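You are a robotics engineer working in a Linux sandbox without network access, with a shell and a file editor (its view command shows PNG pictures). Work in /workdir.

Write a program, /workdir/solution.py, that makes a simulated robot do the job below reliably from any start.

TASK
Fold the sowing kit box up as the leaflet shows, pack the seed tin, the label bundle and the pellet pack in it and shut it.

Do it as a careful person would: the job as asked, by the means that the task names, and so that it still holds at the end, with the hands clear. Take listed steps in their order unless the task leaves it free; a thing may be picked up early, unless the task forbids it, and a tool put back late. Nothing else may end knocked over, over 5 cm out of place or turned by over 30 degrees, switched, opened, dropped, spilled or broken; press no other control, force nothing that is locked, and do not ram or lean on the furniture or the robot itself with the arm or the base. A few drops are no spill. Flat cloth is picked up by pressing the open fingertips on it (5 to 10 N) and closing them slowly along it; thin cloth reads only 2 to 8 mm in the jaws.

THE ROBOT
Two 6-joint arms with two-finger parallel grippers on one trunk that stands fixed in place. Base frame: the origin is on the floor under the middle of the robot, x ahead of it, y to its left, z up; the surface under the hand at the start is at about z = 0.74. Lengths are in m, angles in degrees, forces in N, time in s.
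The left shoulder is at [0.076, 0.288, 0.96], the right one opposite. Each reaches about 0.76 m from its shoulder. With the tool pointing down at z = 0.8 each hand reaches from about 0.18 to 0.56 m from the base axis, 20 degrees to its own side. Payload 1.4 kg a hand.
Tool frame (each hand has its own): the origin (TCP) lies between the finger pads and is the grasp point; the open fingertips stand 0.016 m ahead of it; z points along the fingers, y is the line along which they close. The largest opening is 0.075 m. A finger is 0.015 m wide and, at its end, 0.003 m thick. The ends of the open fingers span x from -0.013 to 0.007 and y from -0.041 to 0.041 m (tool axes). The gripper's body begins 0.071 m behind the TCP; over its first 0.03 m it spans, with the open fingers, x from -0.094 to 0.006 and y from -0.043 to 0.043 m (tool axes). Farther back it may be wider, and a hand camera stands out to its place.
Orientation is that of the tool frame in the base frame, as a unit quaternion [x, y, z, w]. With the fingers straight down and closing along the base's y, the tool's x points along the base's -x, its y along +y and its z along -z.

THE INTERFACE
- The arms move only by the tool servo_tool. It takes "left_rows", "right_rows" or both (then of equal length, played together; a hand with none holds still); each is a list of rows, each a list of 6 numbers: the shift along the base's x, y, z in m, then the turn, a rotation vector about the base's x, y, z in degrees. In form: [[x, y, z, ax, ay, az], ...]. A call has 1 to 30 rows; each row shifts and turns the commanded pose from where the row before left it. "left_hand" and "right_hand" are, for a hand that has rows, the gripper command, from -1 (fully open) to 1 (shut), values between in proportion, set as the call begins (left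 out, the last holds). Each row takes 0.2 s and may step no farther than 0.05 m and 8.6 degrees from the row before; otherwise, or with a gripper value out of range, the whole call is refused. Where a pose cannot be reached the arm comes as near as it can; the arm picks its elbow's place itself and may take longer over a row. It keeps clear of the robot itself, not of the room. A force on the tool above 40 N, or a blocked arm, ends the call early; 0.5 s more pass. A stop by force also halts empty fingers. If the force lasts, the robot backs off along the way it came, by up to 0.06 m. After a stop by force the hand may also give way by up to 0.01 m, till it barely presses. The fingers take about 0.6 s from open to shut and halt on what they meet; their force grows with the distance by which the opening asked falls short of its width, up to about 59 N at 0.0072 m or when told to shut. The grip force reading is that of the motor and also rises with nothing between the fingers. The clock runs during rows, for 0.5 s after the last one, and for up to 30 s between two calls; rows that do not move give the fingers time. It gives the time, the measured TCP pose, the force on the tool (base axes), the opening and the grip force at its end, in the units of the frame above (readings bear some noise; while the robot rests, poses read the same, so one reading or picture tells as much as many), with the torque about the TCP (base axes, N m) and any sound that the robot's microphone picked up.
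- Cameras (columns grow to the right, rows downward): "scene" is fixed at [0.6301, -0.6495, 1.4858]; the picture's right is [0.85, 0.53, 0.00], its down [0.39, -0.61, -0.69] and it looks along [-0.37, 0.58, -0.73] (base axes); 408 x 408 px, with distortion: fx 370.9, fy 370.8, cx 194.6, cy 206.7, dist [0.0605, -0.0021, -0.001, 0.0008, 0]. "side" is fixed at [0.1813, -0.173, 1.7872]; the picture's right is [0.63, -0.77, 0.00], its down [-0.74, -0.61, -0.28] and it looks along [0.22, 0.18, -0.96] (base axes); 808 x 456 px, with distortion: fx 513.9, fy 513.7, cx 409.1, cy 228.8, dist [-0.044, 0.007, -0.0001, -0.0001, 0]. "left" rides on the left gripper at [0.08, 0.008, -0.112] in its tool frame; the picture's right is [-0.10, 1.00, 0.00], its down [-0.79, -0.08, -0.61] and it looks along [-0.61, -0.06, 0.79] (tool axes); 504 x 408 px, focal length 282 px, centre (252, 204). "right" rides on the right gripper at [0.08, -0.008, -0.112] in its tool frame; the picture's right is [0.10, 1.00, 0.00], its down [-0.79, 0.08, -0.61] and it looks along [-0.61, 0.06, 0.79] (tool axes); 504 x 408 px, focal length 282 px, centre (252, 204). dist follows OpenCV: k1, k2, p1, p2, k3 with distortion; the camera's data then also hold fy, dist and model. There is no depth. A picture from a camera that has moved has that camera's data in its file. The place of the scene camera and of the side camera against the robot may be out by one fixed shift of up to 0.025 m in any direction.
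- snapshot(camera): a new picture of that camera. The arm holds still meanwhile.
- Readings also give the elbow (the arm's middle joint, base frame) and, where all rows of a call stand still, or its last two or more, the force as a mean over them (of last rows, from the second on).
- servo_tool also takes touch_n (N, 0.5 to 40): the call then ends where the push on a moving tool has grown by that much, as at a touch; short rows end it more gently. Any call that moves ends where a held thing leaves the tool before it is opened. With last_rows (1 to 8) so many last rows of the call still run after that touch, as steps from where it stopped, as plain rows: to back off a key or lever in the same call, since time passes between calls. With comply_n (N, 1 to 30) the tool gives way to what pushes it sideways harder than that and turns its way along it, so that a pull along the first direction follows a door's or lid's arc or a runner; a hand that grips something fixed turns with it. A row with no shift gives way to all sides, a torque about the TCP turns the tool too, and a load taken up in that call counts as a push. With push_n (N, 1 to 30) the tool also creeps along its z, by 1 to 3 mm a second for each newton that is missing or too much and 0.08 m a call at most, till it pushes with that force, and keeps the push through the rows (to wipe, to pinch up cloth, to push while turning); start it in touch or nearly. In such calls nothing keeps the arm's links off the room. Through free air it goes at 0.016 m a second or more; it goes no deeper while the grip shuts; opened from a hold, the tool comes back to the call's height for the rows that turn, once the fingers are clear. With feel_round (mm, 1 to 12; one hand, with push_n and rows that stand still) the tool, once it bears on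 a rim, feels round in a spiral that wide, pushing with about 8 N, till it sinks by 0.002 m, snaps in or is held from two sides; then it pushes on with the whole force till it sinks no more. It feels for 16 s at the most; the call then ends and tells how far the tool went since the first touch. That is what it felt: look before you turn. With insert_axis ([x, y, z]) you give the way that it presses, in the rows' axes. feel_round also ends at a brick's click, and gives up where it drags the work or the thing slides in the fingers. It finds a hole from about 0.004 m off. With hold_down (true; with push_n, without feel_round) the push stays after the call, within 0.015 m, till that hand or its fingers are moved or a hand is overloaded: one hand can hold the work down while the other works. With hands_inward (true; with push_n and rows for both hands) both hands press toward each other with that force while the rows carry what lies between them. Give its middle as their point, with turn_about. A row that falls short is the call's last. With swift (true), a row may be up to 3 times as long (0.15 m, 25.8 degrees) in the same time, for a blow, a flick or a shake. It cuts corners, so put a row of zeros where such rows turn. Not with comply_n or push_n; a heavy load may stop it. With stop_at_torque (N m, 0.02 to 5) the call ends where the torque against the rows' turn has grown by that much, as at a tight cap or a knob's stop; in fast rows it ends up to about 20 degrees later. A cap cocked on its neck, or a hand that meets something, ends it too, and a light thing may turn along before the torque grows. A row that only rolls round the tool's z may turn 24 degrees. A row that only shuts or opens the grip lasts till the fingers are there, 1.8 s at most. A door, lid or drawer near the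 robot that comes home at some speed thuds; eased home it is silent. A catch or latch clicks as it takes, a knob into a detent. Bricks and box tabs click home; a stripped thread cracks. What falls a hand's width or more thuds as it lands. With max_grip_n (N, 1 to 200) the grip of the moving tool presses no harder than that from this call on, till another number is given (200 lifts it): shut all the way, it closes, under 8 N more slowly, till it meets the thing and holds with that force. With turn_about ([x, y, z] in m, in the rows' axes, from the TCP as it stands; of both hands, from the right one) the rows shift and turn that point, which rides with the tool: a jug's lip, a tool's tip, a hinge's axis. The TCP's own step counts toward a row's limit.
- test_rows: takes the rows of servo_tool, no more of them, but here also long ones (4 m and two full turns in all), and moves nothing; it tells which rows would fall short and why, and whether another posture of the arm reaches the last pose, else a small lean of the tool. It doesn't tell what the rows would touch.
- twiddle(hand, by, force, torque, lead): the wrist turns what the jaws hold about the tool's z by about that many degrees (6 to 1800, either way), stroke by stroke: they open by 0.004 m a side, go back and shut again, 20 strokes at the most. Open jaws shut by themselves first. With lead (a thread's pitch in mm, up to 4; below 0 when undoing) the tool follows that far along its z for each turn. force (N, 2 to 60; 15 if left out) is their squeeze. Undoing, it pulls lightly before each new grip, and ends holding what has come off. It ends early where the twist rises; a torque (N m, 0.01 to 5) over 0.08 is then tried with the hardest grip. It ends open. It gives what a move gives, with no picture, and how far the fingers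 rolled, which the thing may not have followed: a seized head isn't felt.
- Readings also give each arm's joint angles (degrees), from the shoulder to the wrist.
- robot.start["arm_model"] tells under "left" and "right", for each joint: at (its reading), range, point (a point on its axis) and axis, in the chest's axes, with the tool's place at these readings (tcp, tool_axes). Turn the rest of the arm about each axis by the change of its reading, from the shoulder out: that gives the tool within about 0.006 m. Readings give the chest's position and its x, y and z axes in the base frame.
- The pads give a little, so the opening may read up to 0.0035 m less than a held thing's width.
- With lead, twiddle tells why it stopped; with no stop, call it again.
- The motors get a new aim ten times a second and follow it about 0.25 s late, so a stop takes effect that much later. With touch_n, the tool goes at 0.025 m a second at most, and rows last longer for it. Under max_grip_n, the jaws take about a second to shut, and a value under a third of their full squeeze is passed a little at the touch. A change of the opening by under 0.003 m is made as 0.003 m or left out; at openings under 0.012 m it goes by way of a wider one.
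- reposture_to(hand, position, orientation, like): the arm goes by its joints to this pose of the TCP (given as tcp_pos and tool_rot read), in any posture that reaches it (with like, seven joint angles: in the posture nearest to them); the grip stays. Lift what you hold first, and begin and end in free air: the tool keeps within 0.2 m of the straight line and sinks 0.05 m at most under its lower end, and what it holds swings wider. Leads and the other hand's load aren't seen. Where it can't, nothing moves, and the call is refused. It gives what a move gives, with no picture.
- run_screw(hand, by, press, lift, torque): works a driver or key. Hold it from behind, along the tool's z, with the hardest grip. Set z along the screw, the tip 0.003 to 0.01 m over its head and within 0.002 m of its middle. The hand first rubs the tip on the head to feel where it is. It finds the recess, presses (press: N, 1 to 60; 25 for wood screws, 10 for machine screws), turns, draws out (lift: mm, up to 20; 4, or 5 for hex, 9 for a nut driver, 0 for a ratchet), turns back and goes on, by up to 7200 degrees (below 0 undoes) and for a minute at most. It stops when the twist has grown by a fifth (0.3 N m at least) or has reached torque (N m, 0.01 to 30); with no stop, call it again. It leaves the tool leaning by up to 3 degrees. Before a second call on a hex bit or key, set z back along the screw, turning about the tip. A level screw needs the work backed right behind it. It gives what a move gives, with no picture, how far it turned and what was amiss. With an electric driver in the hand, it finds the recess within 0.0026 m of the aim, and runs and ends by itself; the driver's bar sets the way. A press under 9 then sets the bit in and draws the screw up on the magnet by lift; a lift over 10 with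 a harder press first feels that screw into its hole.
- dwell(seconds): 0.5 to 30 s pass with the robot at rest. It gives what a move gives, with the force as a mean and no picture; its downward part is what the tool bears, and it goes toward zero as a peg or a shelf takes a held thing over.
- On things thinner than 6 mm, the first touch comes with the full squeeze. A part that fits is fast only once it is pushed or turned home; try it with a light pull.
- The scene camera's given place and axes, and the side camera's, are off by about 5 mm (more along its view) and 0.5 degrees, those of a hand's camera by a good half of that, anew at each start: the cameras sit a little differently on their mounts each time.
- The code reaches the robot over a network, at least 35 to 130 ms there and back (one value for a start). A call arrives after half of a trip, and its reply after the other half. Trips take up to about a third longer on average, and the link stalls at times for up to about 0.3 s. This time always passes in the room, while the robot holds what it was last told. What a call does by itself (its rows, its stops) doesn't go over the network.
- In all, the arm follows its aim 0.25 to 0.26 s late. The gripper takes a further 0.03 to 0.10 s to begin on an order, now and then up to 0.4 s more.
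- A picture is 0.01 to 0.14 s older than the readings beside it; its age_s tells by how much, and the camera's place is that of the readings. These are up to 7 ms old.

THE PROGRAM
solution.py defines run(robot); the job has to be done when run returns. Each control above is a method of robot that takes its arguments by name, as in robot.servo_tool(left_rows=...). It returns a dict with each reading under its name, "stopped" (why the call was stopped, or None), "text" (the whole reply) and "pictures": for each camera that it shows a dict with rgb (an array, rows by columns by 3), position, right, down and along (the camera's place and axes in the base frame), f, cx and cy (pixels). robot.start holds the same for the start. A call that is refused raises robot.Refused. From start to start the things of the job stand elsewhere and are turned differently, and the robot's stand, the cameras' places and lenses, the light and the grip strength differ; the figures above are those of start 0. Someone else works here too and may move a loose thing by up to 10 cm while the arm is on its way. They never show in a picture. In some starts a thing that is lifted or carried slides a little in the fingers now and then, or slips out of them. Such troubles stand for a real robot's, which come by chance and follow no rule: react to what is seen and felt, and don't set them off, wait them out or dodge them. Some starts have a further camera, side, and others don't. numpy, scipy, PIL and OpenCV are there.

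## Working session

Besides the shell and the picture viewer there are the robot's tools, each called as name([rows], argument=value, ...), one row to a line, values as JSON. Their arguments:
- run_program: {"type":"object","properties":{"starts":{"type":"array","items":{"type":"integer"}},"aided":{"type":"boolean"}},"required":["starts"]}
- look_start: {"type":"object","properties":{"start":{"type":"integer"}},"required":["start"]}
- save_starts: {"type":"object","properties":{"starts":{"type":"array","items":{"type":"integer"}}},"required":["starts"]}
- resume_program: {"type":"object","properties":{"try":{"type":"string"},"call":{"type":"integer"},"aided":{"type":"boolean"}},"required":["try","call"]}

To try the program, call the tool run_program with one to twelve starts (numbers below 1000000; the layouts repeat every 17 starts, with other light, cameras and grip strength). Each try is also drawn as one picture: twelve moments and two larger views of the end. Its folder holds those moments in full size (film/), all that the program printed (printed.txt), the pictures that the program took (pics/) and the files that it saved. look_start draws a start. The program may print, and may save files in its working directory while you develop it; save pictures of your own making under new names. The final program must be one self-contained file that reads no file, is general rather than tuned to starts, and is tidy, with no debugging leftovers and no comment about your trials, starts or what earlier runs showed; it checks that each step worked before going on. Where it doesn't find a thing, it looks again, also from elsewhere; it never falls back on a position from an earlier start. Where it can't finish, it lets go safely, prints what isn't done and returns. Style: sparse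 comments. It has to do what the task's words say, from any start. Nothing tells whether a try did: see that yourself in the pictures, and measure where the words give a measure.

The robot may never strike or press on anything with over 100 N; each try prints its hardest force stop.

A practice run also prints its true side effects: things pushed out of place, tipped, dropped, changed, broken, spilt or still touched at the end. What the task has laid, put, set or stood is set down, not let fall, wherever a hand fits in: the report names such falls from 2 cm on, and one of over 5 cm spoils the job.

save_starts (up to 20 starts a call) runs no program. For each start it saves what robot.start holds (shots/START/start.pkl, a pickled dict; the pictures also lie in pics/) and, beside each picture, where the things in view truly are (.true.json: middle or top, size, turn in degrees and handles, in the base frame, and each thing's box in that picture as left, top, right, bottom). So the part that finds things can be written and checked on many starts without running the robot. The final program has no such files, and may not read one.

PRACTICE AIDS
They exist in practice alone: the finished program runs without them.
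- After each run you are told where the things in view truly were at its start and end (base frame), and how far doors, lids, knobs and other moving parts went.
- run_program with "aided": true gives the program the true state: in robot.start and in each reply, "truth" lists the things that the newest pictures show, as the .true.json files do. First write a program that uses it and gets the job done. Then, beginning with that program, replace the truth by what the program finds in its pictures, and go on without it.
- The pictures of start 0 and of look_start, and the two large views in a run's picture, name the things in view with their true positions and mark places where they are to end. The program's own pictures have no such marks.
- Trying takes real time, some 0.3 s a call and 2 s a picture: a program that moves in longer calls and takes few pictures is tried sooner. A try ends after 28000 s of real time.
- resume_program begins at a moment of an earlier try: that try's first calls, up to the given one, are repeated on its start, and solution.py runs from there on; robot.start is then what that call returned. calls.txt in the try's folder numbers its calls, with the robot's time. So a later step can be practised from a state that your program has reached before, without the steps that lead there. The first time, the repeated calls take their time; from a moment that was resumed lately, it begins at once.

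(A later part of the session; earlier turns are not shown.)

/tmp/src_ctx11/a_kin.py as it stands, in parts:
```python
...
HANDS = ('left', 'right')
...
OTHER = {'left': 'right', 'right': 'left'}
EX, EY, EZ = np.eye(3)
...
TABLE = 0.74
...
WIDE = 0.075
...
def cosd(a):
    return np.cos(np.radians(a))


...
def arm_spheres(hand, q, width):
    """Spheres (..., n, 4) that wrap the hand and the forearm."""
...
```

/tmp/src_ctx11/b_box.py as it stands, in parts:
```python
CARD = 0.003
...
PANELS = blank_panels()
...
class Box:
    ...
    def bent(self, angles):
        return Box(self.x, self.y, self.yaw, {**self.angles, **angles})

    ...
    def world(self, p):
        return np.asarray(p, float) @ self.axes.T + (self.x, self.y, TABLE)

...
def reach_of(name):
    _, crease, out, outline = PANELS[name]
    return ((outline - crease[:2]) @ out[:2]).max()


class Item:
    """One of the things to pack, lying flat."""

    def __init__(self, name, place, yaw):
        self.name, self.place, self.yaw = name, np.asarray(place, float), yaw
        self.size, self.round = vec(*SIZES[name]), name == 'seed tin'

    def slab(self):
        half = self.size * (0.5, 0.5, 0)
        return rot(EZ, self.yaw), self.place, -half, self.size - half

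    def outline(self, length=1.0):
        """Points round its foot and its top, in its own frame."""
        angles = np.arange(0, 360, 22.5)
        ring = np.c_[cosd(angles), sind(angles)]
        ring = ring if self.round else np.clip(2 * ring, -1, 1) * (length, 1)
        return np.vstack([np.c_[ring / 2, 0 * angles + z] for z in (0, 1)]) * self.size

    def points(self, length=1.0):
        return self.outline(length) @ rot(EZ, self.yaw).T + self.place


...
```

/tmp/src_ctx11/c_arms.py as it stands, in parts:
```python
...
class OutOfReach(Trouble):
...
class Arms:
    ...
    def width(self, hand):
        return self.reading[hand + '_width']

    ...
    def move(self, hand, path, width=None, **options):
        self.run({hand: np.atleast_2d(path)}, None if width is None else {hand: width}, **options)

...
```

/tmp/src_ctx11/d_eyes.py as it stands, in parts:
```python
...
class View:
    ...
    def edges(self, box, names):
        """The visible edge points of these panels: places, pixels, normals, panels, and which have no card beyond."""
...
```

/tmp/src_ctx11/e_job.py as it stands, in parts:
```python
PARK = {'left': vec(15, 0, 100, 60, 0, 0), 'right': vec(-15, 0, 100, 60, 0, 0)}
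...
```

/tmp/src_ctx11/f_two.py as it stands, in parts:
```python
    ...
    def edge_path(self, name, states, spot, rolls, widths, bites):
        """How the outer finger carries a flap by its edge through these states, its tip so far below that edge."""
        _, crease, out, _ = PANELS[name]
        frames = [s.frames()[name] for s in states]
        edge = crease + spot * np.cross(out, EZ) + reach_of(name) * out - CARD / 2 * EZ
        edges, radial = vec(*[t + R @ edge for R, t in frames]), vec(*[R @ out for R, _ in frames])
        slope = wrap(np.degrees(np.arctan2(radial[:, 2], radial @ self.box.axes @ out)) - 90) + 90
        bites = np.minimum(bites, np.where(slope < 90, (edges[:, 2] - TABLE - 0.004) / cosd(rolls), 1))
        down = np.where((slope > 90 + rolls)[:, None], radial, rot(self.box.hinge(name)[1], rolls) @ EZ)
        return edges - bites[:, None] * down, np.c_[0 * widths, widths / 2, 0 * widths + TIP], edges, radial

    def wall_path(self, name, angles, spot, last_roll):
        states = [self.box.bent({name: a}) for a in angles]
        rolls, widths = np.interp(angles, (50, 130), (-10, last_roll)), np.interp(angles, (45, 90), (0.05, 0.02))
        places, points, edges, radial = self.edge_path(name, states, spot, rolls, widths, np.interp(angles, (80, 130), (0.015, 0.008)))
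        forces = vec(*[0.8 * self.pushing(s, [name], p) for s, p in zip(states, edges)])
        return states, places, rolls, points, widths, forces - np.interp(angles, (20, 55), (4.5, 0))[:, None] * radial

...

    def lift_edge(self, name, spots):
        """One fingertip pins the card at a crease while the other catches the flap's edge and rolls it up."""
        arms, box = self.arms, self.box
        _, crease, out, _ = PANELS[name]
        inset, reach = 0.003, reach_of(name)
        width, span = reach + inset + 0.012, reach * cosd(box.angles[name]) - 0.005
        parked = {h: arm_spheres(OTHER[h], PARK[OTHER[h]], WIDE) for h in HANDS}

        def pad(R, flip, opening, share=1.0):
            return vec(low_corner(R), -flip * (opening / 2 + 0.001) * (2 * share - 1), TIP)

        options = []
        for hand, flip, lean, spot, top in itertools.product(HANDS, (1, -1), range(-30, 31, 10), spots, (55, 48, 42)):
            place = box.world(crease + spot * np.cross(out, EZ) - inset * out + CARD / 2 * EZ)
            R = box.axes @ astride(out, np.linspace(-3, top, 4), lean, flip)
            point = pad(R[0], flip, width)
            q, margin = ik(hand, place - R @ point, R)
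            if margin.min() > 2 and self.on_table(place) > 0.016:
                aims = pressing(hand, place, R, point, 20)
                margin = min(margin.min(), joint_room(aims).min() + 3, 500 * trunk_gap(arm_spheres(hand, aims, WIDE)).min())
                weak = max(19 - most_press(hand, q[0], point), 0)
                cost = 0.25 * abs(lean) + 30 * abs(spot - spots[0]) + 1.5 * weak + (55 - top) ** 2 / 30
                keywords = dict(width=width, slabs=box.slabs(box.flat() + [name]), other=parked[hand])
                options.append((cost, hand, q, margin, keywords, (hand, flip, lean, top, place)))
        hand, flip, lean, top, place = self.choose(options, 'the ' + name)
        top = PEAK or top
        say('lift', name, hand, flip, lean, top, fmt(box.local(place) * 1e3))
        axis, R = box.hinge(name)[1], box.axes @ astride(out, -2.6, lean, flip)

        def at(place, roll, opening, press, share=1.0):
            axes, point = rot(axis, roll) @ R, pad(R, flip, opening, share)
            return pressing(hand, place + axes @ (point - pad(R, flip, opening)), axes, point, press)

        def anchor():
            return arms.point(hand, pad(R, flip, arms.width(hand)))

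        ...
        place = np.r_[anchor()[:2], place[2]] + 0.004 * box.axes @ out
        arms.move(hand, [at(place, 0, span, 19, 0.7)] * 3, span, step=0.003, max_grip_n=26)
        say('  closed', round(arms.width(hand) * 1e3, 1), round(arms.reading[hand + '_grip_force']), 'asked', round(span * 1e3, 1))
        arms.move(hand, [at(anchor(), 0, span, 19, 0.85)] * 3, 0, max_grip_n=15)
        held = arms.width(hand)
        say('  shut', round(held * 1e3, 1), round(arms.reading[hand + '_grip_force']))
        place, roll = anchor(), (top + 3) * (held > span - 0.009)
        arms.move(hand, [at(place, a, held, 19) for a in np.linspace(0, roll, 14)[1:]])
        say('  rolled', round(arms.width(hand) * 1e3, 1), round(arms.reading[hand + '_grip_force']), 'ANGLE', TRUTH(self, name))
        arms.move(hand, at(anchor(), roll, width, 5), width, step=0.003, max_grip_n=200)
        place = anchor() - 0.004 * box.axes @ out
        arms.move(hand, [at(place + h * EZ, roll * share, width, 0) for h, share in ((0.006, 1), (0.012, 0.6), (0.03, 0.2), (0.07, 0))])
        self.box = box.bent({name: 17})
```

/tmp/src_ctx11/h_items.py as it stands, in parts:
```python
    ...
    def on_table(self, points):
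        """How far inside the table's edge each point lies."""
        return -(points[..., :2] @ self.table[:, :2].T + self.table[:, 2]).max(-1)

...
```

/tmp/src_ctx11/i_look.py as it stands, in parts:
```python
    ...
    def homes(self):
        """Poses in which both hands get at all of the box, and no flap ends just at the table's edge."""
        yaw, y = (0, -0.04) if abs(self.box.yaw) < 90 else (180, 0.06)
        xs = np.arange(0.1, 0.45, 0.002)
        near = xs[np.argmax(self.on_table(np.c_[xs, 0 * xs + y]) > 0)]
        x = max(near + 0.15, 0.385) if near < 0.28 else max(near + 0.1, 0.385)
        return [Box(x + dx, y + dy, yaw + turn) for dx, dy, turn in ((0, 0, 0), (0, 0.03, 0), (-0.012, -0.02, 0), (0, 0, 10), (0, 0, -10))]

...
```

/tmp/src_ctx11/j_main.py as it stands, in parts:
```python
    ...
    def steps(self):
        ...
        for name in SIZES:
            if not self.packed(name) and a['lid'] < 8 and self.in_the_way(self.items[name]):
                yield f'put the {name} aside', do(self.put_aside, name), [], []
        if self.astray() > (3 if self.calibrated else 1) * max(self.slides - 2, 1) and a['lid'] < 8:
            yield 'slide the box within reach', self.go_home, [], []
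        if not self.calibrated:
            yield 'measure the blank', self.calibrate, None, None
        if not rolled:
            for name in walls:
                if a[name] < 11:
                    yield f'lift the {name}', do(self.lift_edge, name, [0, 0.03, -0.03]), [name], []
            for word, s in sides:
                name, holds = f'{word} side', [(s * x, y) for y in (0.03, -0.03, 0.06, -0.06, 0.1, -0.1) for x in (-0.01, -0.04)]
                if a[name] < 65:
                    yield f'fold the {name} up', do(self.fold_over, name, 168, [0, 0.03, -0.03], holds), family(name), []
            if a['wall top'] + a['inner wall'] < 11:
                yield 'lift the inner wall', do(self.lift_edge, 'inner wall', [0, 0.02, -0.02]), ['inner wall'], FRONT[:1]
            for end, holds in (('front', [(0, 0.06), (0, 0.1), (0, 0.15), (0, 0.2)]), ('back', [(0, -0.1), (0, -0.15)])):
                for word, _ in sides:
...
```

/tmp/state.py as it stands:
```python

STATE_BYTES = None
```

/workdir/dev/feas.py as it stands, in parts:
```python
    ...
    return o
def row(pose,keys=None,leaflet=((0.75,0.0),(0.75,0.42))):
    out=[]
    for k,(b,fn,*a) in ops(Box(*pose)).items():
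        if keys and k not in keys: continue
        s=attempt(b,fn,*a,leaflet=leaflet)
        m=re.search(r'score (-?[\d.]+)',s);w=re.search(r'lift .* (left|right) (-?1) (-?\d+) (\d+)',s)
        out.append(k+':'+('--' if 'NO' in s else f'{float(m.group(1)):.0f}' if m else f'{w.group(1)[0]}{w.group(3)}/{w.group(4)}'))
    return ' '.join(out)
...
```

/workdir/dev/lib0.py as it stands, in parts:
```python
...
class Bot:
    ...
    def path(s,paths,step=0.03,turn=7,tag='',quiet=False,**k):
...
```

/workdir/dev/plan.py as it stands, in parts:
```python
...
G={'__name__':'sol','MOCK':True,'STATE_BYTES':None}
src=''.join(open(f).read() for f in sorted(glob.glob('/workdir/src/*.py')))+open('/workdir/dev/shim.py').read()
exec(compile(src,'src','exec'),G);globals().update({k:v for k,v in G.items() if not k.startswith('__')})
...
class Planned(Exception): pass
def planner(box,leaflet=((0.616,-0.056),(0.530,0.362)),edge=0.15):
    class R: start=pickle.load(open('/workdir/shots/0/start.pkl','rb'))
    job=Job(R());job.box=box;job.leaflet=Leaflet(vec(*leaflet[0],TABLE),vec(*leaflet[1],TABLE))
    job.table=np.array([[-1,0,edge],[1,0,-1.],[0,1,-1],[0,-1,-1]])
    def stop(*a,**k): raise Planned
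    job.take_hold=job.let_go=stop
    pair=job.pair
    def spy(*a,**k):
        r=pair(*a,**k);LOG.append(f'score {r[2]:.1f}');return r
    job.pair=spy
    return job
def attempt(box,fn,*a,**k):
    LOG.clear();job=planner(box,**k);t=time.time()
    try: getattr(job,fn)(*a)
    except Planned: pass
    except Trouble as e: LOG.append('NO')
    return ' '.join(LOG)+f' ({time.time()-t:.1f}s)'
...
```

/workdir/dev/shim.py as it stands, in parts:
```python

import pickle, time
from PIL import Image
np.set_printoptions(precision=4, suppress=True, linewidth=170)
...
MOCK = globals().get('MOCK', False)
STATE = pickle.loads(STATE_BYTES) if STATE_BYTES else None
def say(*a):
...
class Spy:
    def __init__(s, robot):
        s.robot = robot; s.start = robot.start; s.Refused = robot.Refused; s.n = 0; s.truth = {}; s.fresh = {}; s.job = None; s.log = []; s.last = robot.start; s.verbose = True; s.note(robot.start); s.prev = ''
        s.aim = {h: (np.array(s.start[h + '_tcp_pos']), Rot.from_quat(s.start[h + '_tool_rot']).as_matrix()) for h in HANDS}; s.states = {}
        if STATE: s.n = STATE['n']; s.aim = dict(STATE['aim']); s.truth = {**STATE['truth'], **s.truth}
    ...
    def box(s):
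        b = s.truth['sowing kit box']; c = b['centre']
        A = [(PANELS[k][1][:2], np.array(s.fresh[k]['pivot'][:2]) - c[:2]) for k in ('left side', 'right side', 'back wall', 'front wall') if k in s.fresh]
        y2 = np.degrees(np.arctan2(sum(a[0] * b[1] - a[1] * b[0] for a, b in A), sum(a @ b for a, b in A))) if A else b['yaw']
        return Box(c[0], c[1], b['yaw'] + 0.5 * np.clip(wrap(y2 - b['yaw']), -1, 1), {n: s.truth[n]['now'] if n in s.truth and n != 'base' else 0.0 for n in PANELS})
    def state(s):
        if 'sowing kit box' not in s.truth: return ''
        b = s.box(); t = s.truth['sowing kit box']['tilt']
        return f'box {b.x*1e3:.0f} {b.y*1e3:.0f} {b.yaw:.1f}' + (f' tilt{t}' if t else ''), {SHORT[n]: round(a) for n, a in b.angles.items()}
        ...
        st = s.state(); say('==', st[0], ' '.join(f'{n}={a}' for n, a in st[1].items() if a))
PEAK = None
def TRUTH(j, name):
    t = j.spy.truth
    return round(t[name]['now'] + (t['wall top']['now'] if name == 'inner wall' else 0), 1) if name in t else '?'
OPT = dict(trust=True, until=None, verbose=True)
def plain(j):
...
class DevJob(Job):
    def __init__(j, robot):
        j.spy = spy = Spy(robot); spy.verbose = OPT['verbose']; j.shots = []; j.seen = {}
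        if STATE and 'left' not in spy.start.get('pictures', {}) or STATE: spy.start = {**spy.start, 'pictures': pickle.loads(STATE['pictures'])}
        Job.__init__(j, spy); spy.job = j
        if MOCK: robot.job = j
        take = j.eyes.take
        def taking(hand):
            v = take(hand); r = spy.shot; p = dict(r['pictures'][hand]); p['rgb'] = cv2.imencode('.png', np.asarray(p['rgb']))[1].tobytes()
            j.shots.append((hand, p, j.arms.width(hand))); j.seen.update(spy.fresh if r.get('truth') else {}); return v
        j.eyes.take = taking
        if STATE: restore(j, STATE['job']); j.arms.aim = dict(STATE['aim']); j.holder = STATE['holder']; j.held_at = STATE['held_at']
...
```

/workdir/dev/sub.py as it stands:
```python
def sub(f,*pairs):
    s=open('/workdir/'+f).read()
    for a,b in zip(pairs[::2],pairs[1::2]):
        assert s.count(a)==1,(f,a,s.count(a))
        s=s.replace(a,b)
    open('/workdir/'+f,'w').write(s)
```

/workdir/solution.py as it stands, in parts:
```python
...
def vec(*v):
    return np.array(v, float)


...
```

```bash
cd /workdir && cat > /tmp/e.py <<'E'
import sys;sys.path.insert(0,'dev')
from sub import sub
sub('src/f_two.py',
"""        edge = crease + spot * np.cross(out, EZ) + reach_of(name) * out - CARD / 2 * EZ
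        edges,""","""        edge = edge_of(name) + spot * np.cross(out, EZ)
        edges,""",
"""        bites = np.minimum(bites, np.where(slope < 90, (edges[:, 2] - TABLE - 0.004) / cosd(rolls), 1))
""","""        floor = TABLE + np.where(self.on_table(edges) < -0.01, -0.007, 0.004)
        bites = np.minimum(bites, np.where(slope < 90, (edges[:, 2] - floor) / cosd(rolls), 1))
""",
"rolls, widths = np.interp(angles, (50, 130), (-10, last_roll)),","rolls, widths = np.interp(angles, (3, 17, 50, 130), (-22, -10, -10, last_roll)),",
"""        parked = {h: arm_spheres(OTHER[h], PARK[OTHER[h]], WIDE) for h in HANDS}

        def pad""","""        parked = {h: arm_spheres(OTHER[h], PARK[OTHER[h]], WIDE) for h in HANDS}
        if -0.013 < self.overhang(name) < 0.004:
            raise OutOfReach(f'the {name} ends at the edge of the table')

        def pad""",
"(1, -1), range(-30, 31, 10), spots, (55, 48, 42)):","(1, -1), range(-28, 29, 7), spots, (55, 48, 42)):",
"cost = 0.25 * abs(lean) + 30","cost = lean ** 2 / 40 + 30",
"options.append((cost, hand, q, margin, keywords, (hand, flip, lean, top, place)))","options.append((cost, hand, q, margin + 7 * (margin > 3), keywords, (hand, flip, lean, top, place)))",
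"        top = PEAK or top\n","",
", 'ANGLE', TRUTH(self, name))",")",
"""        arms.move(hand, at(anchor(), roll, width, 5), width, step=0.003, max_grip_n=200)
""","""        arms.move(hand, at(anchor(), roll, held, 5), min(arms.width(hand) + 0.004, WIDE), step=0.012, max_grip_n=200)
        arms.move(hand, [at(anchor(), roll, width, 3)] * 2, width)
""",
"""    def lift_edge(self""","""    def overhang(self, name):
        return -self.on_table(self.box.world(edge_of(name)))

    def lift_edge(self""")
sub('src/b_box.py',"""class Item:""","""def edge_of(name):
    _, crease, out, _ = PANELS[name]
    return crease * (1, 1, 0) + reach_of(name) * out


class Item:""")
sub('src/j_main.py',"""            for name in walls:
                if a[name] < 11:""","""            for name in walls:
                if a[name] < 11 and self.overhang(name) < 0.012:""",
"""                if a[name] < 11:
                    yield f'lift the {name}', do(self.lift_edge, name, [-s""","""                if a[name] < 11 and self.overhang(name) < 0.012:
                    yield f'lift the {name}', do(self.lift_edge, name, [-s""")
sub('src/i_look.py',"x = max(near + 0.15, 0.385) if near < 0.28 else max(near + 0.1, 0.385)","x = max(near + 0.154, 0.385) if near < 0.264 else max(near + 0.1, 0.372)")
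sub('dev/shim.py','''PEAK = None
def TRUTH(j, name):
    t = j.spy.truth
    return round(t[name]['now'] + (t['wall top']['now'] if name == 'inner wall' else 0), 1) if name in t else '?'
''','')
sub('dev/feas.py',"def row(pose,keys=None,","def row(pose,keys=None,edge=0.15,","s=attempt(b,fn,*a,leaflet=leaflet)","s=attempt(b.bent({a[0]:0}) if edge>.26 and k in ('Sl','Wl') else b,fn,*a,leaflet=leaflet,edge=edge)")
E
python /tmp/e.py; cat > /tmp/f.py <<'E'
import sys;sys.path.insert(0,'dev')
from feas import *
for x,e in ((0.365,0.265),(0.372,0.27),(0.385,0.15),(0.418,0.263),(0.425,0.325)):
    print(x,row((x,-0.04,0),edge=e),flush=True)
E
OMP_NUM_THREADS=1 python /tmp/f.py
```

```text
Traceback (most recent call last):
  File "/tmp/f.py", line 4, in <module>
    print(x,row((x,-0.04,0),edge=e),flush=True)
            ~~~^^^^^^^^^^^^^^^^^^^^
  File "/workdir/dev/feas.py", line 34, in row
    s=attempt(b.bent({a[0]:0}) if edge>.26 and k in ('Sl','Wl') else b,fn,*a,leaflet=leaflet,edge=edge)
  File "/workdir/dev/plan.py", line 23, in attempt
    try: getattr(job,fn)(*a)
         ~~~~~~~~~~~~~~~^^^^
  File "src", line 1374, in lift_edge
  File "src", line 997, in park
  File "src", line 993, in travel
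  File "src", line 447, in move
  File "src", line 424, in run
AttributeError: 'R' object has no attribute 'servo_tool'
```

```bash
cd /workdir && sed -i 's/    job.take_hold=job.let_go=stop/    job.take_hold=job.let_go=job.park=stop/' dev/plan.py && OMP_NUM_THREADS=1 python /tmp/f.py
```

```text
0.365 ll:-- Sl:-4 lr:r0/48 Sr:14 li:r0/48 Fl:10 Bl:12 rl:16 Fr:15 Br:15 rr:18 up:19 ro:19 wl:l7/48 Wl:5 wr:l0/48 Wr:19 lf:l0/48 FL:18 li2:17 rb:7
0.372 ll:-- Sl:1 lr:r-7/48 Sr:14 li:r0/48 Fl:11 Bl:12 rl:17 Fr:15 Br:15 rr:17 up:19 ro:19 wl:l0/48 Wl:4 wr:l0/48 Wr:19 lf:l0/48 FL:18 li2:17 rb:7
0.385 ll:r7/42 Sl:17 lr:r-7/48 Sr:14 li:r-7/48 Fl:11 Bl:12 rl:17 Fr:15 Br:14 rr:16 up:19 ro:19 wl:l0/42 Wl:15 wr:l0/48 Wr:19 lf:l0/48 FL:18 li2:17 rb:7
0.418 ll:r14/42 Sl:13 lr:r0/55 Sr:11 li:r-7/48 Fl:14 Bl:14 rl:18 Fr:13 Br:12 rr:15 up:19 ro:19 wl:l-7/42 Wl:12 wr:l0/48 Wr:19 lf:l0/48 FL:17 li2:16 rb:7
0.425 ll:r14/42 Sl:13 lr:r0/55 Sr:11 li:r-7/48 Fl:14 Bl:14 rl:18 Fr:13 Br:12 rr:13 up:19 ro:19 wl:l-7/42 Wl:9 wr:l0/48 Wr:18 lf:l0/48 FL:17 li2:16 rb:7
```

```bash
cd /workdir && python - <<'E'
import sys;sys.path.insert(0,'dev')
from sub import sub
sub('src/f_two.py',"(3, 17, 50, 130), (-22, -10, -10, last_roll)), np.interp(angles, (45, 90), (0.05, 0.02))","(3, 17, 50, 130), (-16, -10, -10, last_roll)), np.interp(angles, (3, 17, 45, 90), (0.06, 0.05, 0.05, 0.02))")
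sub('src/i_look.py',"if near < 0.264 else max(near + 0.1, 0.372)","if near < 0.272 else max(near + 0.1, 0.38)")
E
cat > /tmp/f.py <<'E'
import sys;sys.path.insert(0,'dev')
from feas import *
for x,e in ((0.372,0.272),(0.38,0.272),(0.39,0.29),(0.425,0.325),(0.44,0.34)):
    print(x,row((x,-0.04,0),keys=('ll','Sl','wl','Wl'),edge=e),flush=True)
E
OMP_NUM_THREADS=1 python /tmp/f.py; sed -n 70,190p src/g_lid.py
```

```text
0.372 ll:-- Sl:13 wl:l0/48 Wl:12
0.38 ll:r0/42 Sl:13 wl:l7/42 Wl:13
0.39 ll:r7/42 Sl:13 wl:l0/42 Wl:13
0.425 ll:r14/42 Sl:14 wl:l-7/42 Wl:10
0.44 ll:r21/42 Sl:14 wl:l-7/42 Wl:10
        return vec(*[s.frames()[name][0] @ (0, y, 0) + s.frames()[name][1] for s, y in zip(states, ys)])

    def push_lid(self, states, places, forces, holds):
        path = [a[::10] for a in (places, forces, states)]
        works = self.nose_works(90, *path, ['back wall', 'lid', 'lid flap'], (58, 50, 66))
        (hand, R, q), stance, score = self.pair(works, holds, path[2], 12, forces[-1], 'the lid')
        say('lid', round(score, 1), hand, fmt(-R[:, 2] @ self.box.axes, 2), fmt(R[:, 0] @ self.box.axes, 2), 'hold', stance[0], fmt(self.box.local(stance[1]) * 1e3), fmt(-stance[2][:, 2] @ self.box.axes, 2))
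        self.take_hold(stance)
        behind = self.box.axes[:, 1]
        clear = max(behind @ (self.on_panel(states[:1], 'lid flap', [0.31])[0] - places[0]), 0) + 0.008
        self.travel(hand, solve(hand, places[0] + clear * behind + 0.04 * EZ, R, NOSE), 0)
        self.arms.move(hand, solve(hand, places[0] + clear * behind, R, NOSE), step=0.02)
        self.arms.settle(hand, places[0] + 0.01 * behind, R, NOSE, 0.003)
        axes, points = np.tile(R, (len(places), 1, 1)), np.tile(NOSE, (len(places), 1))
        self.follow(hand, places[:61], axes, points, forces, limit=10, stride=0.025)
        at = self.follow(hand, places[60:], axes, points, forces[60:], limit=11, stride=0.009)
        return hand, R, at

    def lift_lid(self, holds):
        """Carries the lid up by its flap, so that it stays off the table."""
        arms, angles = self.arms, self.box.angles
        total = np.linspace(angles['back wall'] + angles['lid'], 63, 61)
        states = [self.box.but(back_wall=0.53 * a, lid=0.47 * a) for a in total]
        places = self.on_panel(states, 'lid flap', 0 * total + 0.286)
        rolls, widths = np.minimum(angles['lid flap'] - 88 + total, 18), 0 * total + 0.003
        points, forces = np.tile(TIP * EZ, (61, 1)), np.c_[0 * total, -sind(total), cosd(total)] @ self.box.axes.T
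        path = [a[::10] for a in (states, places, rolls, points, widths + 0.02, forces)]
        (hand, flip, lean, q), stance, score = self.pair(self.astride_works(EY, *path, ['lid', 'lid flap']), holds, path[0], 10, forces[30], 'the lid')
        say('lid', round(score, 1), hand, flip, lean, 'hold', stance[0], fmt(self.box.local(stance[1]) * 1e3), fmt(-stance[2][:, 2] @ self.box.axes, 2))
        self.take_hold(stance)
        R, point = self.astride_tool(EY, rolls, points, flip, lean)
        self.travel(hand, solve(hand, places[0] - 0.07 * R[0][:, 2], R[0], point[0]), 0.03)
        arms.settle(hand, places[0], R[0], point[0], 0.003)
        say('jaws', arms.jaws(hand, 0, 14))
        at = self.follow(hand, places, R, point, forces, limit=9, stride=0.03)
        back = np.arange(at, min(at - 1, 13), -6)
        self.bear(hand, [solve(hand, places[k], R[k], point[k]) for k in back], np.zeros(3), step=0.025)
        arms.jaws(hand, 0.04)
        k = back[-1]
        arms.move(hand, solve(hand, places[k] - 0.07 * R[k][:, 2], R[k], point[k]))
        self.box = self.box.but(back_wall=7, lid=14)

    def raise_back(self, holds):
        """Gets under the lid, goes down it to its crease and pushes the back wall up against the ears."""
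        angles, t = self.box.angles, np.linspace(0, 3, 91)
        wall = np.interp(t, (0, 1, 1.5, 2, 3), (angles['back wall'], 26, 10, 6, 93))
        lid = np.interp(t, (0, 1, 1.5, 2, 2.4), (angles['lid'], 44, 60, 57, 29))
        states = [self.box.but(back_wall=a, lid=b) for a, b in zip(wall, lid)]
        places = self.on_panel(states, 'lid', np.interp(t, (1, 2), (0.25, 0.1275))) - np.interp(t, (0, 0.5), (0.012, 0))[:, None] * EZ
        places[60:] = self.on_panel(states[60:], 'back wall', np.interp(wall[60:], (6, 40, 70), (0.127, 0.124, 0.117)))
        places[:, 2] = np.maximum(places[:, 2], TABLE + 0.005)
        forces = vec(*[0.8 * self.pushing(s, ['back wall' if k >= 60 else 'lid'], p) for k, (s, p) in enumerate(zip(states, places))])
        forces[45:60] = np.linspace(forces[45], forces[60], 15)
        forces[57:72] -= 2.5 * self.box.axes[:, 1]
        hand, R, at = self.push_lid(states, places, forces, holds)
        back = vec(*[self.box.world((0, y, z)) for y, z in ((0.1, 0.04), (0.14, 0.035), (0.19, 0.06), (0.22, 0.1))])
        self.bear(hand, solve(hand, back, R, NOSE), np.zeros(3), step=0.025)
        self.box = self.box.but(back_wall=34, lid=24)

    def shut_lid(self):
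        """One hand's open fingers hold the back wall up and the lid half down; the other tucks the flap in."""
        arms, box = self.arms, self.box
        angles, behind, width = box.angles, box.axes[:, 1], 0.048
        t = np.linspace(0, 1, 41)
        wall, lid = np.interp(t, (0, 0.8), (angles['back wall'], 91)), np.interp(t, (0, 0.8, 1), (angles['lid'], max(angles['lid'], 46), 60))
        rising = [box.but(back_wall=a, lid=b) for a, b in zip(wall, lid)]
        places, rolls = self.on_panel(rising, 'lid', 0 * t + 0.164), np.interp(lid, (46, 62), (-57, -44))
        forces = np.interp(t, (0, 0.8), (1, 4.5))[:, None] * -behind - np.interp(t, (0.4, 1), (0, 2))[:, None] * EZ
        tucking = [box.but(back_wall=87, lid=a, lid_flap=b) for a, b in zip(64 + 6 * t, np.interp(t, (0, 1), (angles['lid flap'], 106)))]
        spots = self.on_panel(tucking, 'lid flap', 0 * t + 0.293) - 0.002 * vec(*[s.frames()['lid flap'][0][:, 2] for s in tucking])
        pushes = vec(*[0.8 * self.pushing(s, ['lid flap'], p) for s, p in zip(tucking, spots)])
        stop = box.world(vec(0, -0.08, 0.036))
        upper, lower = np.tile((0, -width / 2 - 0.0015, TIP), (41, 1)), vec(0, width / 2 + 0.0015, TIP)
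        backs = self.astride_works(EY, *[a[::10] for a in (rising, places, rolls, upper, 0 * t + width, 2 * forces)], list(PANELS))
        fronts = self.nose_works(270, np.r_[[stop], spots[::10]], np.r_[[6 * behind], pushes[::10]], rising[:1] + tucking[::10], list(PANELS), (52, 45, 58))
        options = [(worth(a[0]) + worth(b[0]) - a[1] - b[1], a[6], b[6]) for a in backs for b in fronts if a[2] != b[2] and min(a[0], b[0]) > 0]
        if not options:
            raise OutOfReach('no way to reach the lid with both hands')
        score, (hand, flip, lean, _), (other, axes, _) = max(options, key=lambda o: o[0])
        say('shut', round(score, 1), hand, flip, lean, other, fmt(-axes[:, 2] @ box.axes, 2), fmt(axes[:, 0] @ box.axes, 2))
        R, point = self.astride_tool(EY, rolls, upper, flip, lean)
        self.park(hand)
        self.travel(other, solve(other, stop - 0.03 * behind + 0.04 * EZ, axes, NOSE), 0)
        lead = arms.settle(other, stop - 0.006 * behind, axes, NOSE, 0.002)
        self.holder, self.held_at = (other, stop + lead, axes, NOSE, 0), stop
        self.travel(hand, solve(hand, places[0] + 0.08 * behind + 0.04 * EZ, R[0], point[0]), width)
        arms.move(hand, solve(hand, places[0] + 0.05 * behind, R[0], point[0]), step=0.02)
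        arms.settle(hand, places[0] + 0.012 * behind, R[0], point[0], 0.002)
        self.follow(hand, places, R, point, forces, limit=11, stride=0.012, share=1.0)
        tool, tip = self.astride_tool(EY, rolls[-1], lower, flip, lean)
        place, shift = arms.point(hand, tip), self.slid()
        self.bear(hand, [solve(hand, place, tool, tip, -3 * EZ)], np.zeros(3))
        start = spots[0] + 0.012 * EZ - 0.008 * behind
        arms.move(other, [solve(other, p + shift, axes, NOSE) for p in (stop - 0.04 * behind, start - 0.04 * behind)], step=0.02)
        self.holder, self.held_at = (hand, place, tool, tip, 3), place - shift
        arms.settle(other, start + self.slid(), axes, NOSE, 0.003)
        self.follow(other, spots, np.tile(axes, (41, 1, 1)), np.tile(NOSE, (41, 1)), pushes, limit=16, stride=0.009, share=1.0)
        here = arms.point(other, NOSE)
        lead = arms.aimed(other) - solve(other, here, axes, NOSE)

        def closing(roll, force):
            (tool, low), (_, high) = (self.astride_tool(EY, roll, p, flip, lean) for p in (lower, upper[0]))
            return solve(hand, place + tool @ (high - low), tool, high, force)

        for roll, press, sink in ((-38, 6, 0.007), (-32, 8, 0.014), (-27, 9, 0.021)):
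            arms.run({hand: [closing(roll, -press * EZ - 4 * behind)], other: [solve(other, here - sink * EZ, axes, NOSE) + lead]}, step=0.008)
        here = arms.point(other, NOSE)
        top = box.world(vec(0, -0.05, 0.053)) + self.slid()
        arms.run({hand: [closing(-25, -9 * EZ - behind)], other: [solve(other, here + d, axes, NOSE) for d in (0 * EZ, -0.015 * behind + 0.003 * EZ, -0.02 * behind + 0.05 * EZ)]}, step=0.015)
        arms.move(other, solve(other, top + 0.05 * EZ, axes, NOSE), step=0.015)
        for press in (1, 4, 8):
            arms.move(other, solve(other, top, axes, NOSE, -press * EZ), step=0.012)
        self.holder = None
        tool, tip = self.astride_tool(EY, -20, lower, flip, lean)
        arms.move(hand, [solve(hand, place + d, tool, tip) for d in (0 * EZ, 0.01 * behind + 0.01 * EZ, 0.02 * behind + 0.08 * EZ)])
        arms.move(other, [solve(other, top + z * EZ, axes, NOSE) for z in (0, 0.02, 0.08)], step=0.012)
        self.box = box.but(back_wall=88, lid=94, lid_flap=86, left_lid_wing=92, right_lid_wing=92)
```

```bash
cd /workdir && cat > mk <<'E'
#!/bin/bash
# mk 'python options' [start|-] [run:call ...]
export OMP_NUM_THREADS=1 OPENBLAS_NUM_THREADS=1
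cd /workdir; python - "${@:3}" > /tmp/state.py <<'P'
import sys,glob,pickle,zlib
B=[]
for a in sys.argv[1:]:
    run,n=a.split(':'); b=None
    f=open(glob.glob(f'runs/{run}*/states.pkl')[0],'rb')
    try:
        while True:
            d=pickle.load(f)
            if d['n']==int(n): b=d
    except EOFError: pass
    assert b; B.append(b)
print('\nSTATE_BYTES =',repr(zlib.compress(pickle.dumps(B)) if B else None))
P
cat src/*.py /tmp/state.py dev/shim.py > solution.py
if [ -f "$1" ]; then cat "$1" >> solution.py; else echo "$1" >> solution.py; fi
if [ "$2" != "-" ]; then python dev/dry.py ${2:-0}; else python -m py_compile solution.py; fi
E
python - <<'E'
import sys;sys.path.insert(0,'dev')
from sub import sub
sub('dev/shim.py',"import pickle, time\n","import pickle, time, zlib\n",
"STATE = pickle.loads(STATE_BYTES) if STATE_BYTES else None","STATES = pickle.loads(zlib.decompress(STATE_BYTES)) if STATE_BYTES else []\nSTATE = STATES[0] if STATES else None",
"""    def __init__(j, robot):
""","""    def __init__(j, robot):
        global STATE
        if STATES and not MOCK: STATE = min(STATES, key=lambda d: abs(d['reading']['t'] - robot.start['t']) + 1e3 * sum(np.linalg.norm(vec(*d['reading'][h + '_tcp_pos']) - robot.start[h + '_tcp_pos']) for h in HANDS))
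""")
sub('src/i_look.py',"if near < 0.272 else max(near + 0.1, 0.38)","if near < 0.264 else max(near + 0.1, 0.372)")
E
cat dev/dry.py | head -70; grep -h -i "heard" runs/0[3-6]*/out.txt | sed 's/.*heard/heard/' | cut -c1-60 | sort | uniq -c | sort -rn | head
```

```text
import sys,pickle,json,glob,os
import numpy as np
from scipy.spatial.transform import Rotation as Rot
src=open('/workdir/solution.py').read()
s=int(sys.argv[1]) if len(sys.argv)>1 else 0
seen=set()
class Mock:
    class Refused(Exception): pass
    def __init__(m):
        m.start=pickle.load(open(f'/workdir/shots/{s}/start.pkl','rb'));th={}
        for f in glob.glob(f'/workdir/shots/{s}/pics/*.true.json'):
            for t in json.load(open(f))['things']: th[t['name']]=t
        m.things=dict(th)
        for n in G['SIZES']: m.things.setdefault(n,dict(centre=[.4,-.33],yaw=0))
        if G['STATE']: m.start.update(G['STATE']['reading']);th={('sowing kit box '+k if k in G['PANELS'] else k):v for k,v in G['STATE']['truth'].items()}
        m.start['truth']=list(th.values());m.r={k:v for k,v in m.start.items()};m.n=0
        m.aim={h:(np.array(m.r[h+'_tcp_pos']),Rot.from_quat(m.r[h+'_tool_rot']).as_matrix()) for h in('left','right')}
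        if G['STATE']: m.aim=dict(G['STATE']['aim'])
    def servo_tool(m,**k):
        m.n+=1;r=dict(m.r)
        for h in('left','right'):
            if h+'_rows' not in k: continue
            if h+'_hand' in k: r[h+'_width']=max((1-k[h+'_hand'])/2*0.075,0.0) if k[h+'_hand']<1 or k.get('max_grip_n',200)==200 else (G['SIZES'][m.job.taken][1] if m.job.taken else 0.003)
            p,R=m.aim[h]
            for row in k[h+'_rows']:
                assert np.linalg.norm(row[:3])<=0.05 and np.linalg.norm(row[3:])<=8.6
                p=p+row[:3];R=Rot.from_rotvec(row[3:],degrees=True).as_matrix()@R
                q,mg=G['ik'](h,p,R,G['NOMINAL'])
                if mg<0 and (m.n,h) not in seen: seen.add((m.n,h));print('row out of reach, call',m.n,h,np.round(q),round(mg,1))
            m.aim[h]=p,R;off=G['OFF0'][h] if 'OFF0' in G else 0;qa=q+off;qt=qa.copy()
            tips=np.array([[0.0015,sg*(r[h+'_width']/2+0.001),0.016] for sg in(1,-1)]);F=np.zeros(2)
            for it in range(200):
                pp,RR=G['fk'](h,qt,G['NOMINAL']);z=(pp+tips@RR.T)[:,2]
                if it==0 and z.min()>0.743: break
                F=np.maximum(F+(0.743-z)*60,0)
                qt=0.5*qt+0.5*(qa+np.degrees(sum(G['jacobian'](h,qt,t)[:,2]*f for t,f in zip(tips,F))/G['STIFFNESS']))
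            pp,RR=G['fk'](h,qt-off,G['NOMINAL']);r[h+'_tcp_pos']=list(pp);r[h+'_tool_rot']=list(Rot.from_matrix(RR).as_quat());r[h+'_force']=[0,0,F.sum()]
            r[h+'_grip_force']=10
        m.r=r;return r
    def reposture_to(m,hand,position,orientation):
        m.aim[hand]=np.array(position),Rot.from_quat(orientation).as_matrix();return m.servo_tool(**{hand+'_rows':[[0]*6]})
    def snapshot(m,camera):
        import cv2
        m.n+=1;j=m.job;h=camera;p,R=np.array(m.r[h+'_tcp_pos']),Rot.from_quat(m.r[h+'_tool_rot']).as_matrix();mp,mR=j.eyes.mounts[h]
        A=R@mR;pic=dict(position=p+R@mp,right=A[:,0],down=A[:,1],along=A[:,2],f=282.3,cx=252.0,cy=204.0)
        p,R=G['fk'](h,G['ik'](h,p,R,G['NOMINAL'])[0]+G['OFF0'][h],G['NOMINAL']);eye,A=p+R@mp,R@mR
        im=np.full((408,504,3),(190,185,170),'u1');T={t['name']:t for t in m.start['truth']}
        def poly(P,c):
            l=(np.array(P,float)-eye)@A;l=np.vstack([np.linspace(a,b,30) for a,b in zip(l,np.roll(l,1,0))]);l=l[l[:,2]>0.02]
            if len(l)>2: cv2.fillConvexPoly(im,cv2.convexHull(((l[:,:2]/l[:,2:]*282.3+(251.5,203.5))*16).astype('i4')),c,cv2.LINE_AA,4)
        poly([(.2,-.48,.74),(.85,-.48,.74),(.85,.6,.74),(.2,.6,.74)],(105,120,130))
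        poly([(.616,-.056,.74),(.53,.362,.74),(.625,.38,1.0),(.71,-.036,1.0)],(235,230,215))
        b=j.box if j.home else G['Box'](*json.load(open('/workdir/dev/poses.json'))[s])
        for n in sorted(G['PANELS'],key=lambda n:-np.linalg.norm(b.corners(n).mean(0)-eye)):
            k=0.72+0.2*abs(b.frames()[n][0][2,2])+0.08*abs(b.frames()[n][0][0,2]);poly(b.corners(n),(215*k,172*k,118*k))
        for n in G['SIZES']:
            i=j.items[n] if j.home and n in j.items else G['Item'](n,(*m.things[n]['centre'][:2],.74),m.things[n]['yaw'])
            poly(i.points(),{'s':(30,110,55),'l':(230,195,130),'p':(215,195,60)}[n[0]])
            if n[0]=='l': poly(i.points(0.22),(215,70,40))
            if n[0]=='s': poly((i.points()[16:]-i.place-(0,0,.02))*0.85+i.place+(0,0,.02),(235,230,215))
        for sg in (-1,1):
            F=G['finger_points'](m.r[h+'_width'])[1:];F=F[F[:,1]*sg>=0];poly(p+F@R.T,(60,58,55))
        pic['rgb']=im;cv2.imwrite(f'/tmp/dry/{m.n%10}.png',im[...,::-1])
        return {'stopped':None,'pictures':{camera:pic},'truth':m.start['truth']}
    def dwell(m,seconds): m.n+=1;return m.r
os.system('rm -rf /tmp/dry');os.makedirs('/tmp/dry',exist_ok=True);os.chdir('/tmp/dry')
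G={'__name__':'sol','MOCK':True};exec(compile(src,'solution.py','exec'),G);m=Mock();G['run'](m);print('dry ok, calls',m.n)
      2 heard: thud
      1 heard: click, click
```

```bash
cd /workdir && grep -l -i "click" runs/*/out.txt | head; grep -h -i -B6 -A3 "click" runs/0[3-6]*/out.txt | cut -c1-200 | head -60; cat src/h_items.py | sed -n 1,136p
```

```text
runs/046_start0/out.txt
#417 L[39 264 267] w0 f[-0 1 0] 
free side [89.6 75.4 103.5] tab [-0.00 -69.08 2.08]
right [-0.00 -0.17 0.98] [-0.00 -0.98 -0.17]
#419 R[-14 -63 121] w0 f[-0 -0 -0] 
#420 R[-14 -63 62] w0 f[2 1 -1] 
#421 R[-16 -63 53] w0 f[-0 -1 -5] WT=80 IW=99
#422 R[-16 -64 53] w0 f[-1 -2 -8] WT=81 IW=98 heard: click, click
6 side [89.5 80.6 98.4] tab [0.00 -69.03 1.48]
#424 R[-16 -65 52] w0 f[-2 -3 -11] 
10 side [89.5 80.6 98.4] tab [0.00 -69.03 1.48]

    def grasps(self, item):
        """Ways to take a thing across its width: the tool's axes in its frame and the tool's point at its middle."""
        turn, lean, flip = grid(range(0, 180, 20) if item.round else [0], (0, 15, -15, 30, -30, 40, -40, 48, -48), (1, -1))
        R = vec(*[rot(EZ, t) @ astride(EY, 0, a, f) for t, a, f in zip(turn, lean, flip)])
        depth = (0.008 - 0.0055 * np.abs(sind(lean))) / cosd(lean)
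        return R, np.c_[0 * lean - 0.001, 0 * lean, TIP - depth], np.abs(lean)

    def plan_carry(self, item, goals):
        """The best hand, grasp and goal. Goals are (cost, place, yaw)."""
        costs, places, yaws = map(np.array, zip(*goals))
        R, points, leans = self.grasps(item)
        slabs, best, result = raised([self.box]), -np.inf, None

        def merits(hand, q, margin, width):
            return worth(np.minimum(margin - 3, self.rooms(hand, q, width, slabs)))

        for hand in HANDS:
            axes = rot(EZ, item.yaw) @ R
            start = merits(hand, *ik(hand, item.place + GRASP - apply(axes, points), axes), min(item.size[1] + 0.03, WIDE)) - 0.2 * leans
            for i in np.argsort(-start)[:24]:
                if start[i] + 20 - costs.min() <= best:
                    break
                turns = wrap(yaws - item.yaw)
                axes = rot(EZ, yaws) @ R[i]
                q, margin = ik(hand, places + GRASP - axes @ points[i], axes)
                k = np.argsort(np.where(margin > 6, costs + 0.02 * np.abs(turns), np.inf))[:80]
                total = start[i] + merits(hand, q[k], margin[k], item.size[1] + 0.012) - costs[k] - 0.02 * np.abs(turns[k])
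                if total.max() > best:
                    best, n = total.max(), k[np.argmax(total)]
                    result = hand, R[i], points[i], Item(item.name, places[n], yaws[n])
        return result

    def carry_path(self, hand, item, goal, R, point):
        """The lowest way from where a thing lies to above its goal."""
        heights, slabs = vec(0.012, 0.036, 0.064, 0.09, 0.13, 0.19), raised([self.box])
        things = slabs + [other.slab() for name, other in self.items.items() if name != item.name]
        across = unit(np.cross(goal.place - item.place, EZ) + 1e-6)
        vias = [(item.place + goal.place) / 2 + d * across for d in (0, -0.07, 0.07, -0.14, 0.14)]
        vias += [self.box.world(vec(x, y, 0)) for x, y in ((-0.14, 0), (0.14, 0), (0, -0.14), (-0.15, 0.08), (0.15, 0.08))]
        best, result, turn = np.inf, None, wrap(goal.yaw - item.yaw)
        for via, turn in itertools.product(vias, (turn, turn - 360 * np.sign(turn))[:1 + (abs(turn) > 90)]):
            knots = [item.place, via, goal.place]
            way = np.vstack([np.linspace(a, b, int(np.linalg.norm(b - a) / 0.012) + 8) for a, b in zip(knots, knots[1:])])
            frames = rot(EZ, item.yaw + turn * np.minimum(np.linspace(0, 1.3, len(way)), 1))[:, None]
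            places = way[:, None] * (1, 1, 0) + (TABLE + heights[:, None]) * EZ
            q, margin = ik(hand, places + GRASP - frames @ R @ point, frames @ R)
            load = places[..., None, :] + item.outline() @ np.swapaxes(frames, -1, -2)
            free = (margin > 2) & (self.rooms(hand, q, item.size[1], slabs) > 0) & (slab_gap(load, things) > 0.011)
            free &= self.leaflet.gap(np.concatenate([load, 0 * load[..., :1]], -1)) > 0.01
            level = np.maximum.accumulate(np.r_[free.argmax(1)[1:], free[-1].argmax()])
            cost = (heights[level] + 0.02).sum() * np.linalg.norm(np.diff(way, axis=0), axis=1).mean()
            if free[np.arange(len(way)), level].all() and cost < best:
                best, result = cost, q[np.arange(len(way)), level]
        if result is None:
            raise OutOfReach(f'no way to carry the {item.name}')
        return result

    def carry(self, name, goals):
        arms, item = self.arms, self.items[name]
        self.taken = name
        plan = self.plan_carry(item, goals)
        if plan is None:
            return self.pull(item)
        hand, R, point, goal = plan
        say('carry', name, hand, fmt(-(rot(EZ, item.yaw) @ R)[:, 2], 2), 'to', fmt(goal.place * 1e3, 0), round(goal.yaw))
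        self.carry_path(hand, item, goal, R, point)
        self.park(OTHER[hand])
        axes, width = rot(EZ, item.yaw) @ R, item.size[1]
        self.travel(hand, moved(hand, solve(hand, item.place + GRASP, axes, point), 0.08 * EZ), min(width + 0.035, WIDE))
        item = self.look_again(hand, item)
        axes, path = rot(EZ, item.yaw) @ R, self.carry_path(hand, item, goal, R, point)
        lead = arms.settle(hand, item.place + GRASP + 0.025 * EZ, axes, point, 0.002)
        arms.move(hand, solve(hand, item.place + GRASP + lead, axes, point), step=0.01)
        lead = arms.settle(hand, item.place + GRASP, axes, point, 0.002, lead)
        held = arms.jaws(hand, 0, GRIP)
        say('  held', round(held * 1e3, 1))
        if abs(held - width) > 0.007:
            raise Trouble(f'the {name} is not in the jaws')
        axes = rot(EZ, goal.yaw) @ R
        arms.move(hand, path, step=0.025, carry=True)
        above = np.r_[goal.place[:2], fk(hand, path[-1])[0][2] + (axes @ point)[2]]
        lead = arms.settle(hand, above, axes, point, 0.002, carry=True)
        arms.move(hand, solve(hand, goal.place + GRASP + lead + 0.008 * EZ, axes, point), step=0.012, carry=True)
        lead = arms.settle(hand, goal.place + GRASP + 0.005 * EZ, axes, point, 0.002, lead, carry=True)
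        arms.move(hand, solve(hand, goal.place + GRASP + lead, axes, point, -2 * EZ), step=0.005)
        self.items[name] = goal
        arms.jaws(hand, held + 0.012)
        here = solve(hand, arms.point(hand, point), axes, point)
        arms.move(hand, [moved(hand, here, h * EZ) for h in (0.02, 0.05, 0.08)], step=0.02)

    def look_again(self, hand, item):
        """Makes sure, from just above it, that a thing still lies where it was seen."""
        self.arms.move(hand, [self.arms.aimed(hand)])
        self.note_items([self.eyes.take(hand)], [item.name])
        seen = self.items.get(item.name)
        if seen is None:
            raise Trouble(f'the {item.name} is gone')
        seen.yaw = item.yaw + (0 if item.round else wrap(seen.yaw - item.yaw, 180))
        if np.linalg.norm(seen.place - item.place) > 0.025 or abs(seen.yaw - item.yaw) > 15:
            raise Trouble(f'the {item.name} has moved')
        return seen

    def pull(self, item):
        """Draws a thing that cannot be grasped where it lies toward a hand, under a fingertip."""
        arms, options = self.arms, []
        swing, tilt, spin = grid((-20, 0, 20), (0, 20, 35, 45, 52, 58, 63), range(0, 360, 30))
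        for hand, along, bearing in itertools.product(HANDS, (0, -0.25, 0.25), (0, -30, 30, -60, 60)):
            place = Item(item.name, item.place, item.yaw).place + item.size[2] * EZ + along * item.size[0] * rot(EZ, item.yaw)[:, 0]
            toward = np.degrees(np.arctan2(*(shoulder(hand) - place)[1::-1]))
            way = np.linspace(0, 0.1, 4)[:, None] * rot(EZ, toward + bearing)[:, 0]
            others = [other.slab() for other in self.items.values() if other.name != item.name] + self.box.slabs()
            if slab_gap((item.points() + way[1:, None]).reshape(-1, 3), others) > 0.005:
                R = leaning(toward + swing, tilt, spin)
                q, margin = ik(hand, (place + way)[:, None] - R @ NOSE, R)
                keywords = dict(width=0, slabs=raised([self.box]), other=arm_spheres(OTHER[hand], PARK[OTHER[hand]], WIDE))
                options += [(0.1 * (tilt[i] + abs(bearing)) + 20 * abs(along), hand, q[:, i], margin[:, i].min(), keywords,
                             (hand, R[i], place, way[-1])) for i in range(len(R))]
        hand, R, place, way = self.choose(options, 'the ' + item.name)
        say('pull', item.name, hand, fmt(-R[:, 2], 2), fmt(place * 1e3, 0), fmt(way * 1e3, 0))
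        point = vec(low_corner(R), 0, TIP)
        self.park(OTHER[hand])
        self.travel(hand, moved(hand, solve(hand, place, R, point), 0.05 * EZ), 0)
        lead = arms.settle(hand, place + 0.008 * EZ, R, point, 0.003)
        arms.move(hand, [solve(hand, place + lead + t * way, R, point, -3 * EZ) for t in np.linspace(0, 1, 6)], step=0.01)
        arms.move(hand, [solve(hand, place + way + h * EZ, R, point) for h in (0.01, 0.06)], step=0.02)
        self.items[item.name] = Item(item.name, item.place + way, item.yaw)

    def workspace(self):
        """Points that the blank covers on its way home, with those that the fingers need round it there."""
        box, home = self.box, self.home
        way = vec(home.x - box.x, home.y - box.y, wrap(home.yaw - box.yaw))
        card = np.vstack([MARKS[name][0][::3] for name in PANELS] + [MARKS[name][2] for name in PANELS])
        around = grid(np.arange(-0.14, 0.15, 0.02), np.arange(-0.19, 0.34, 0.02), [0]).T
        return np.vstack([Box(*(vec(box.x, box.y, box.yaw) + t * way)).world(card) for t in np.linspace(0, 1, 8)] + [home.world(around)])
```

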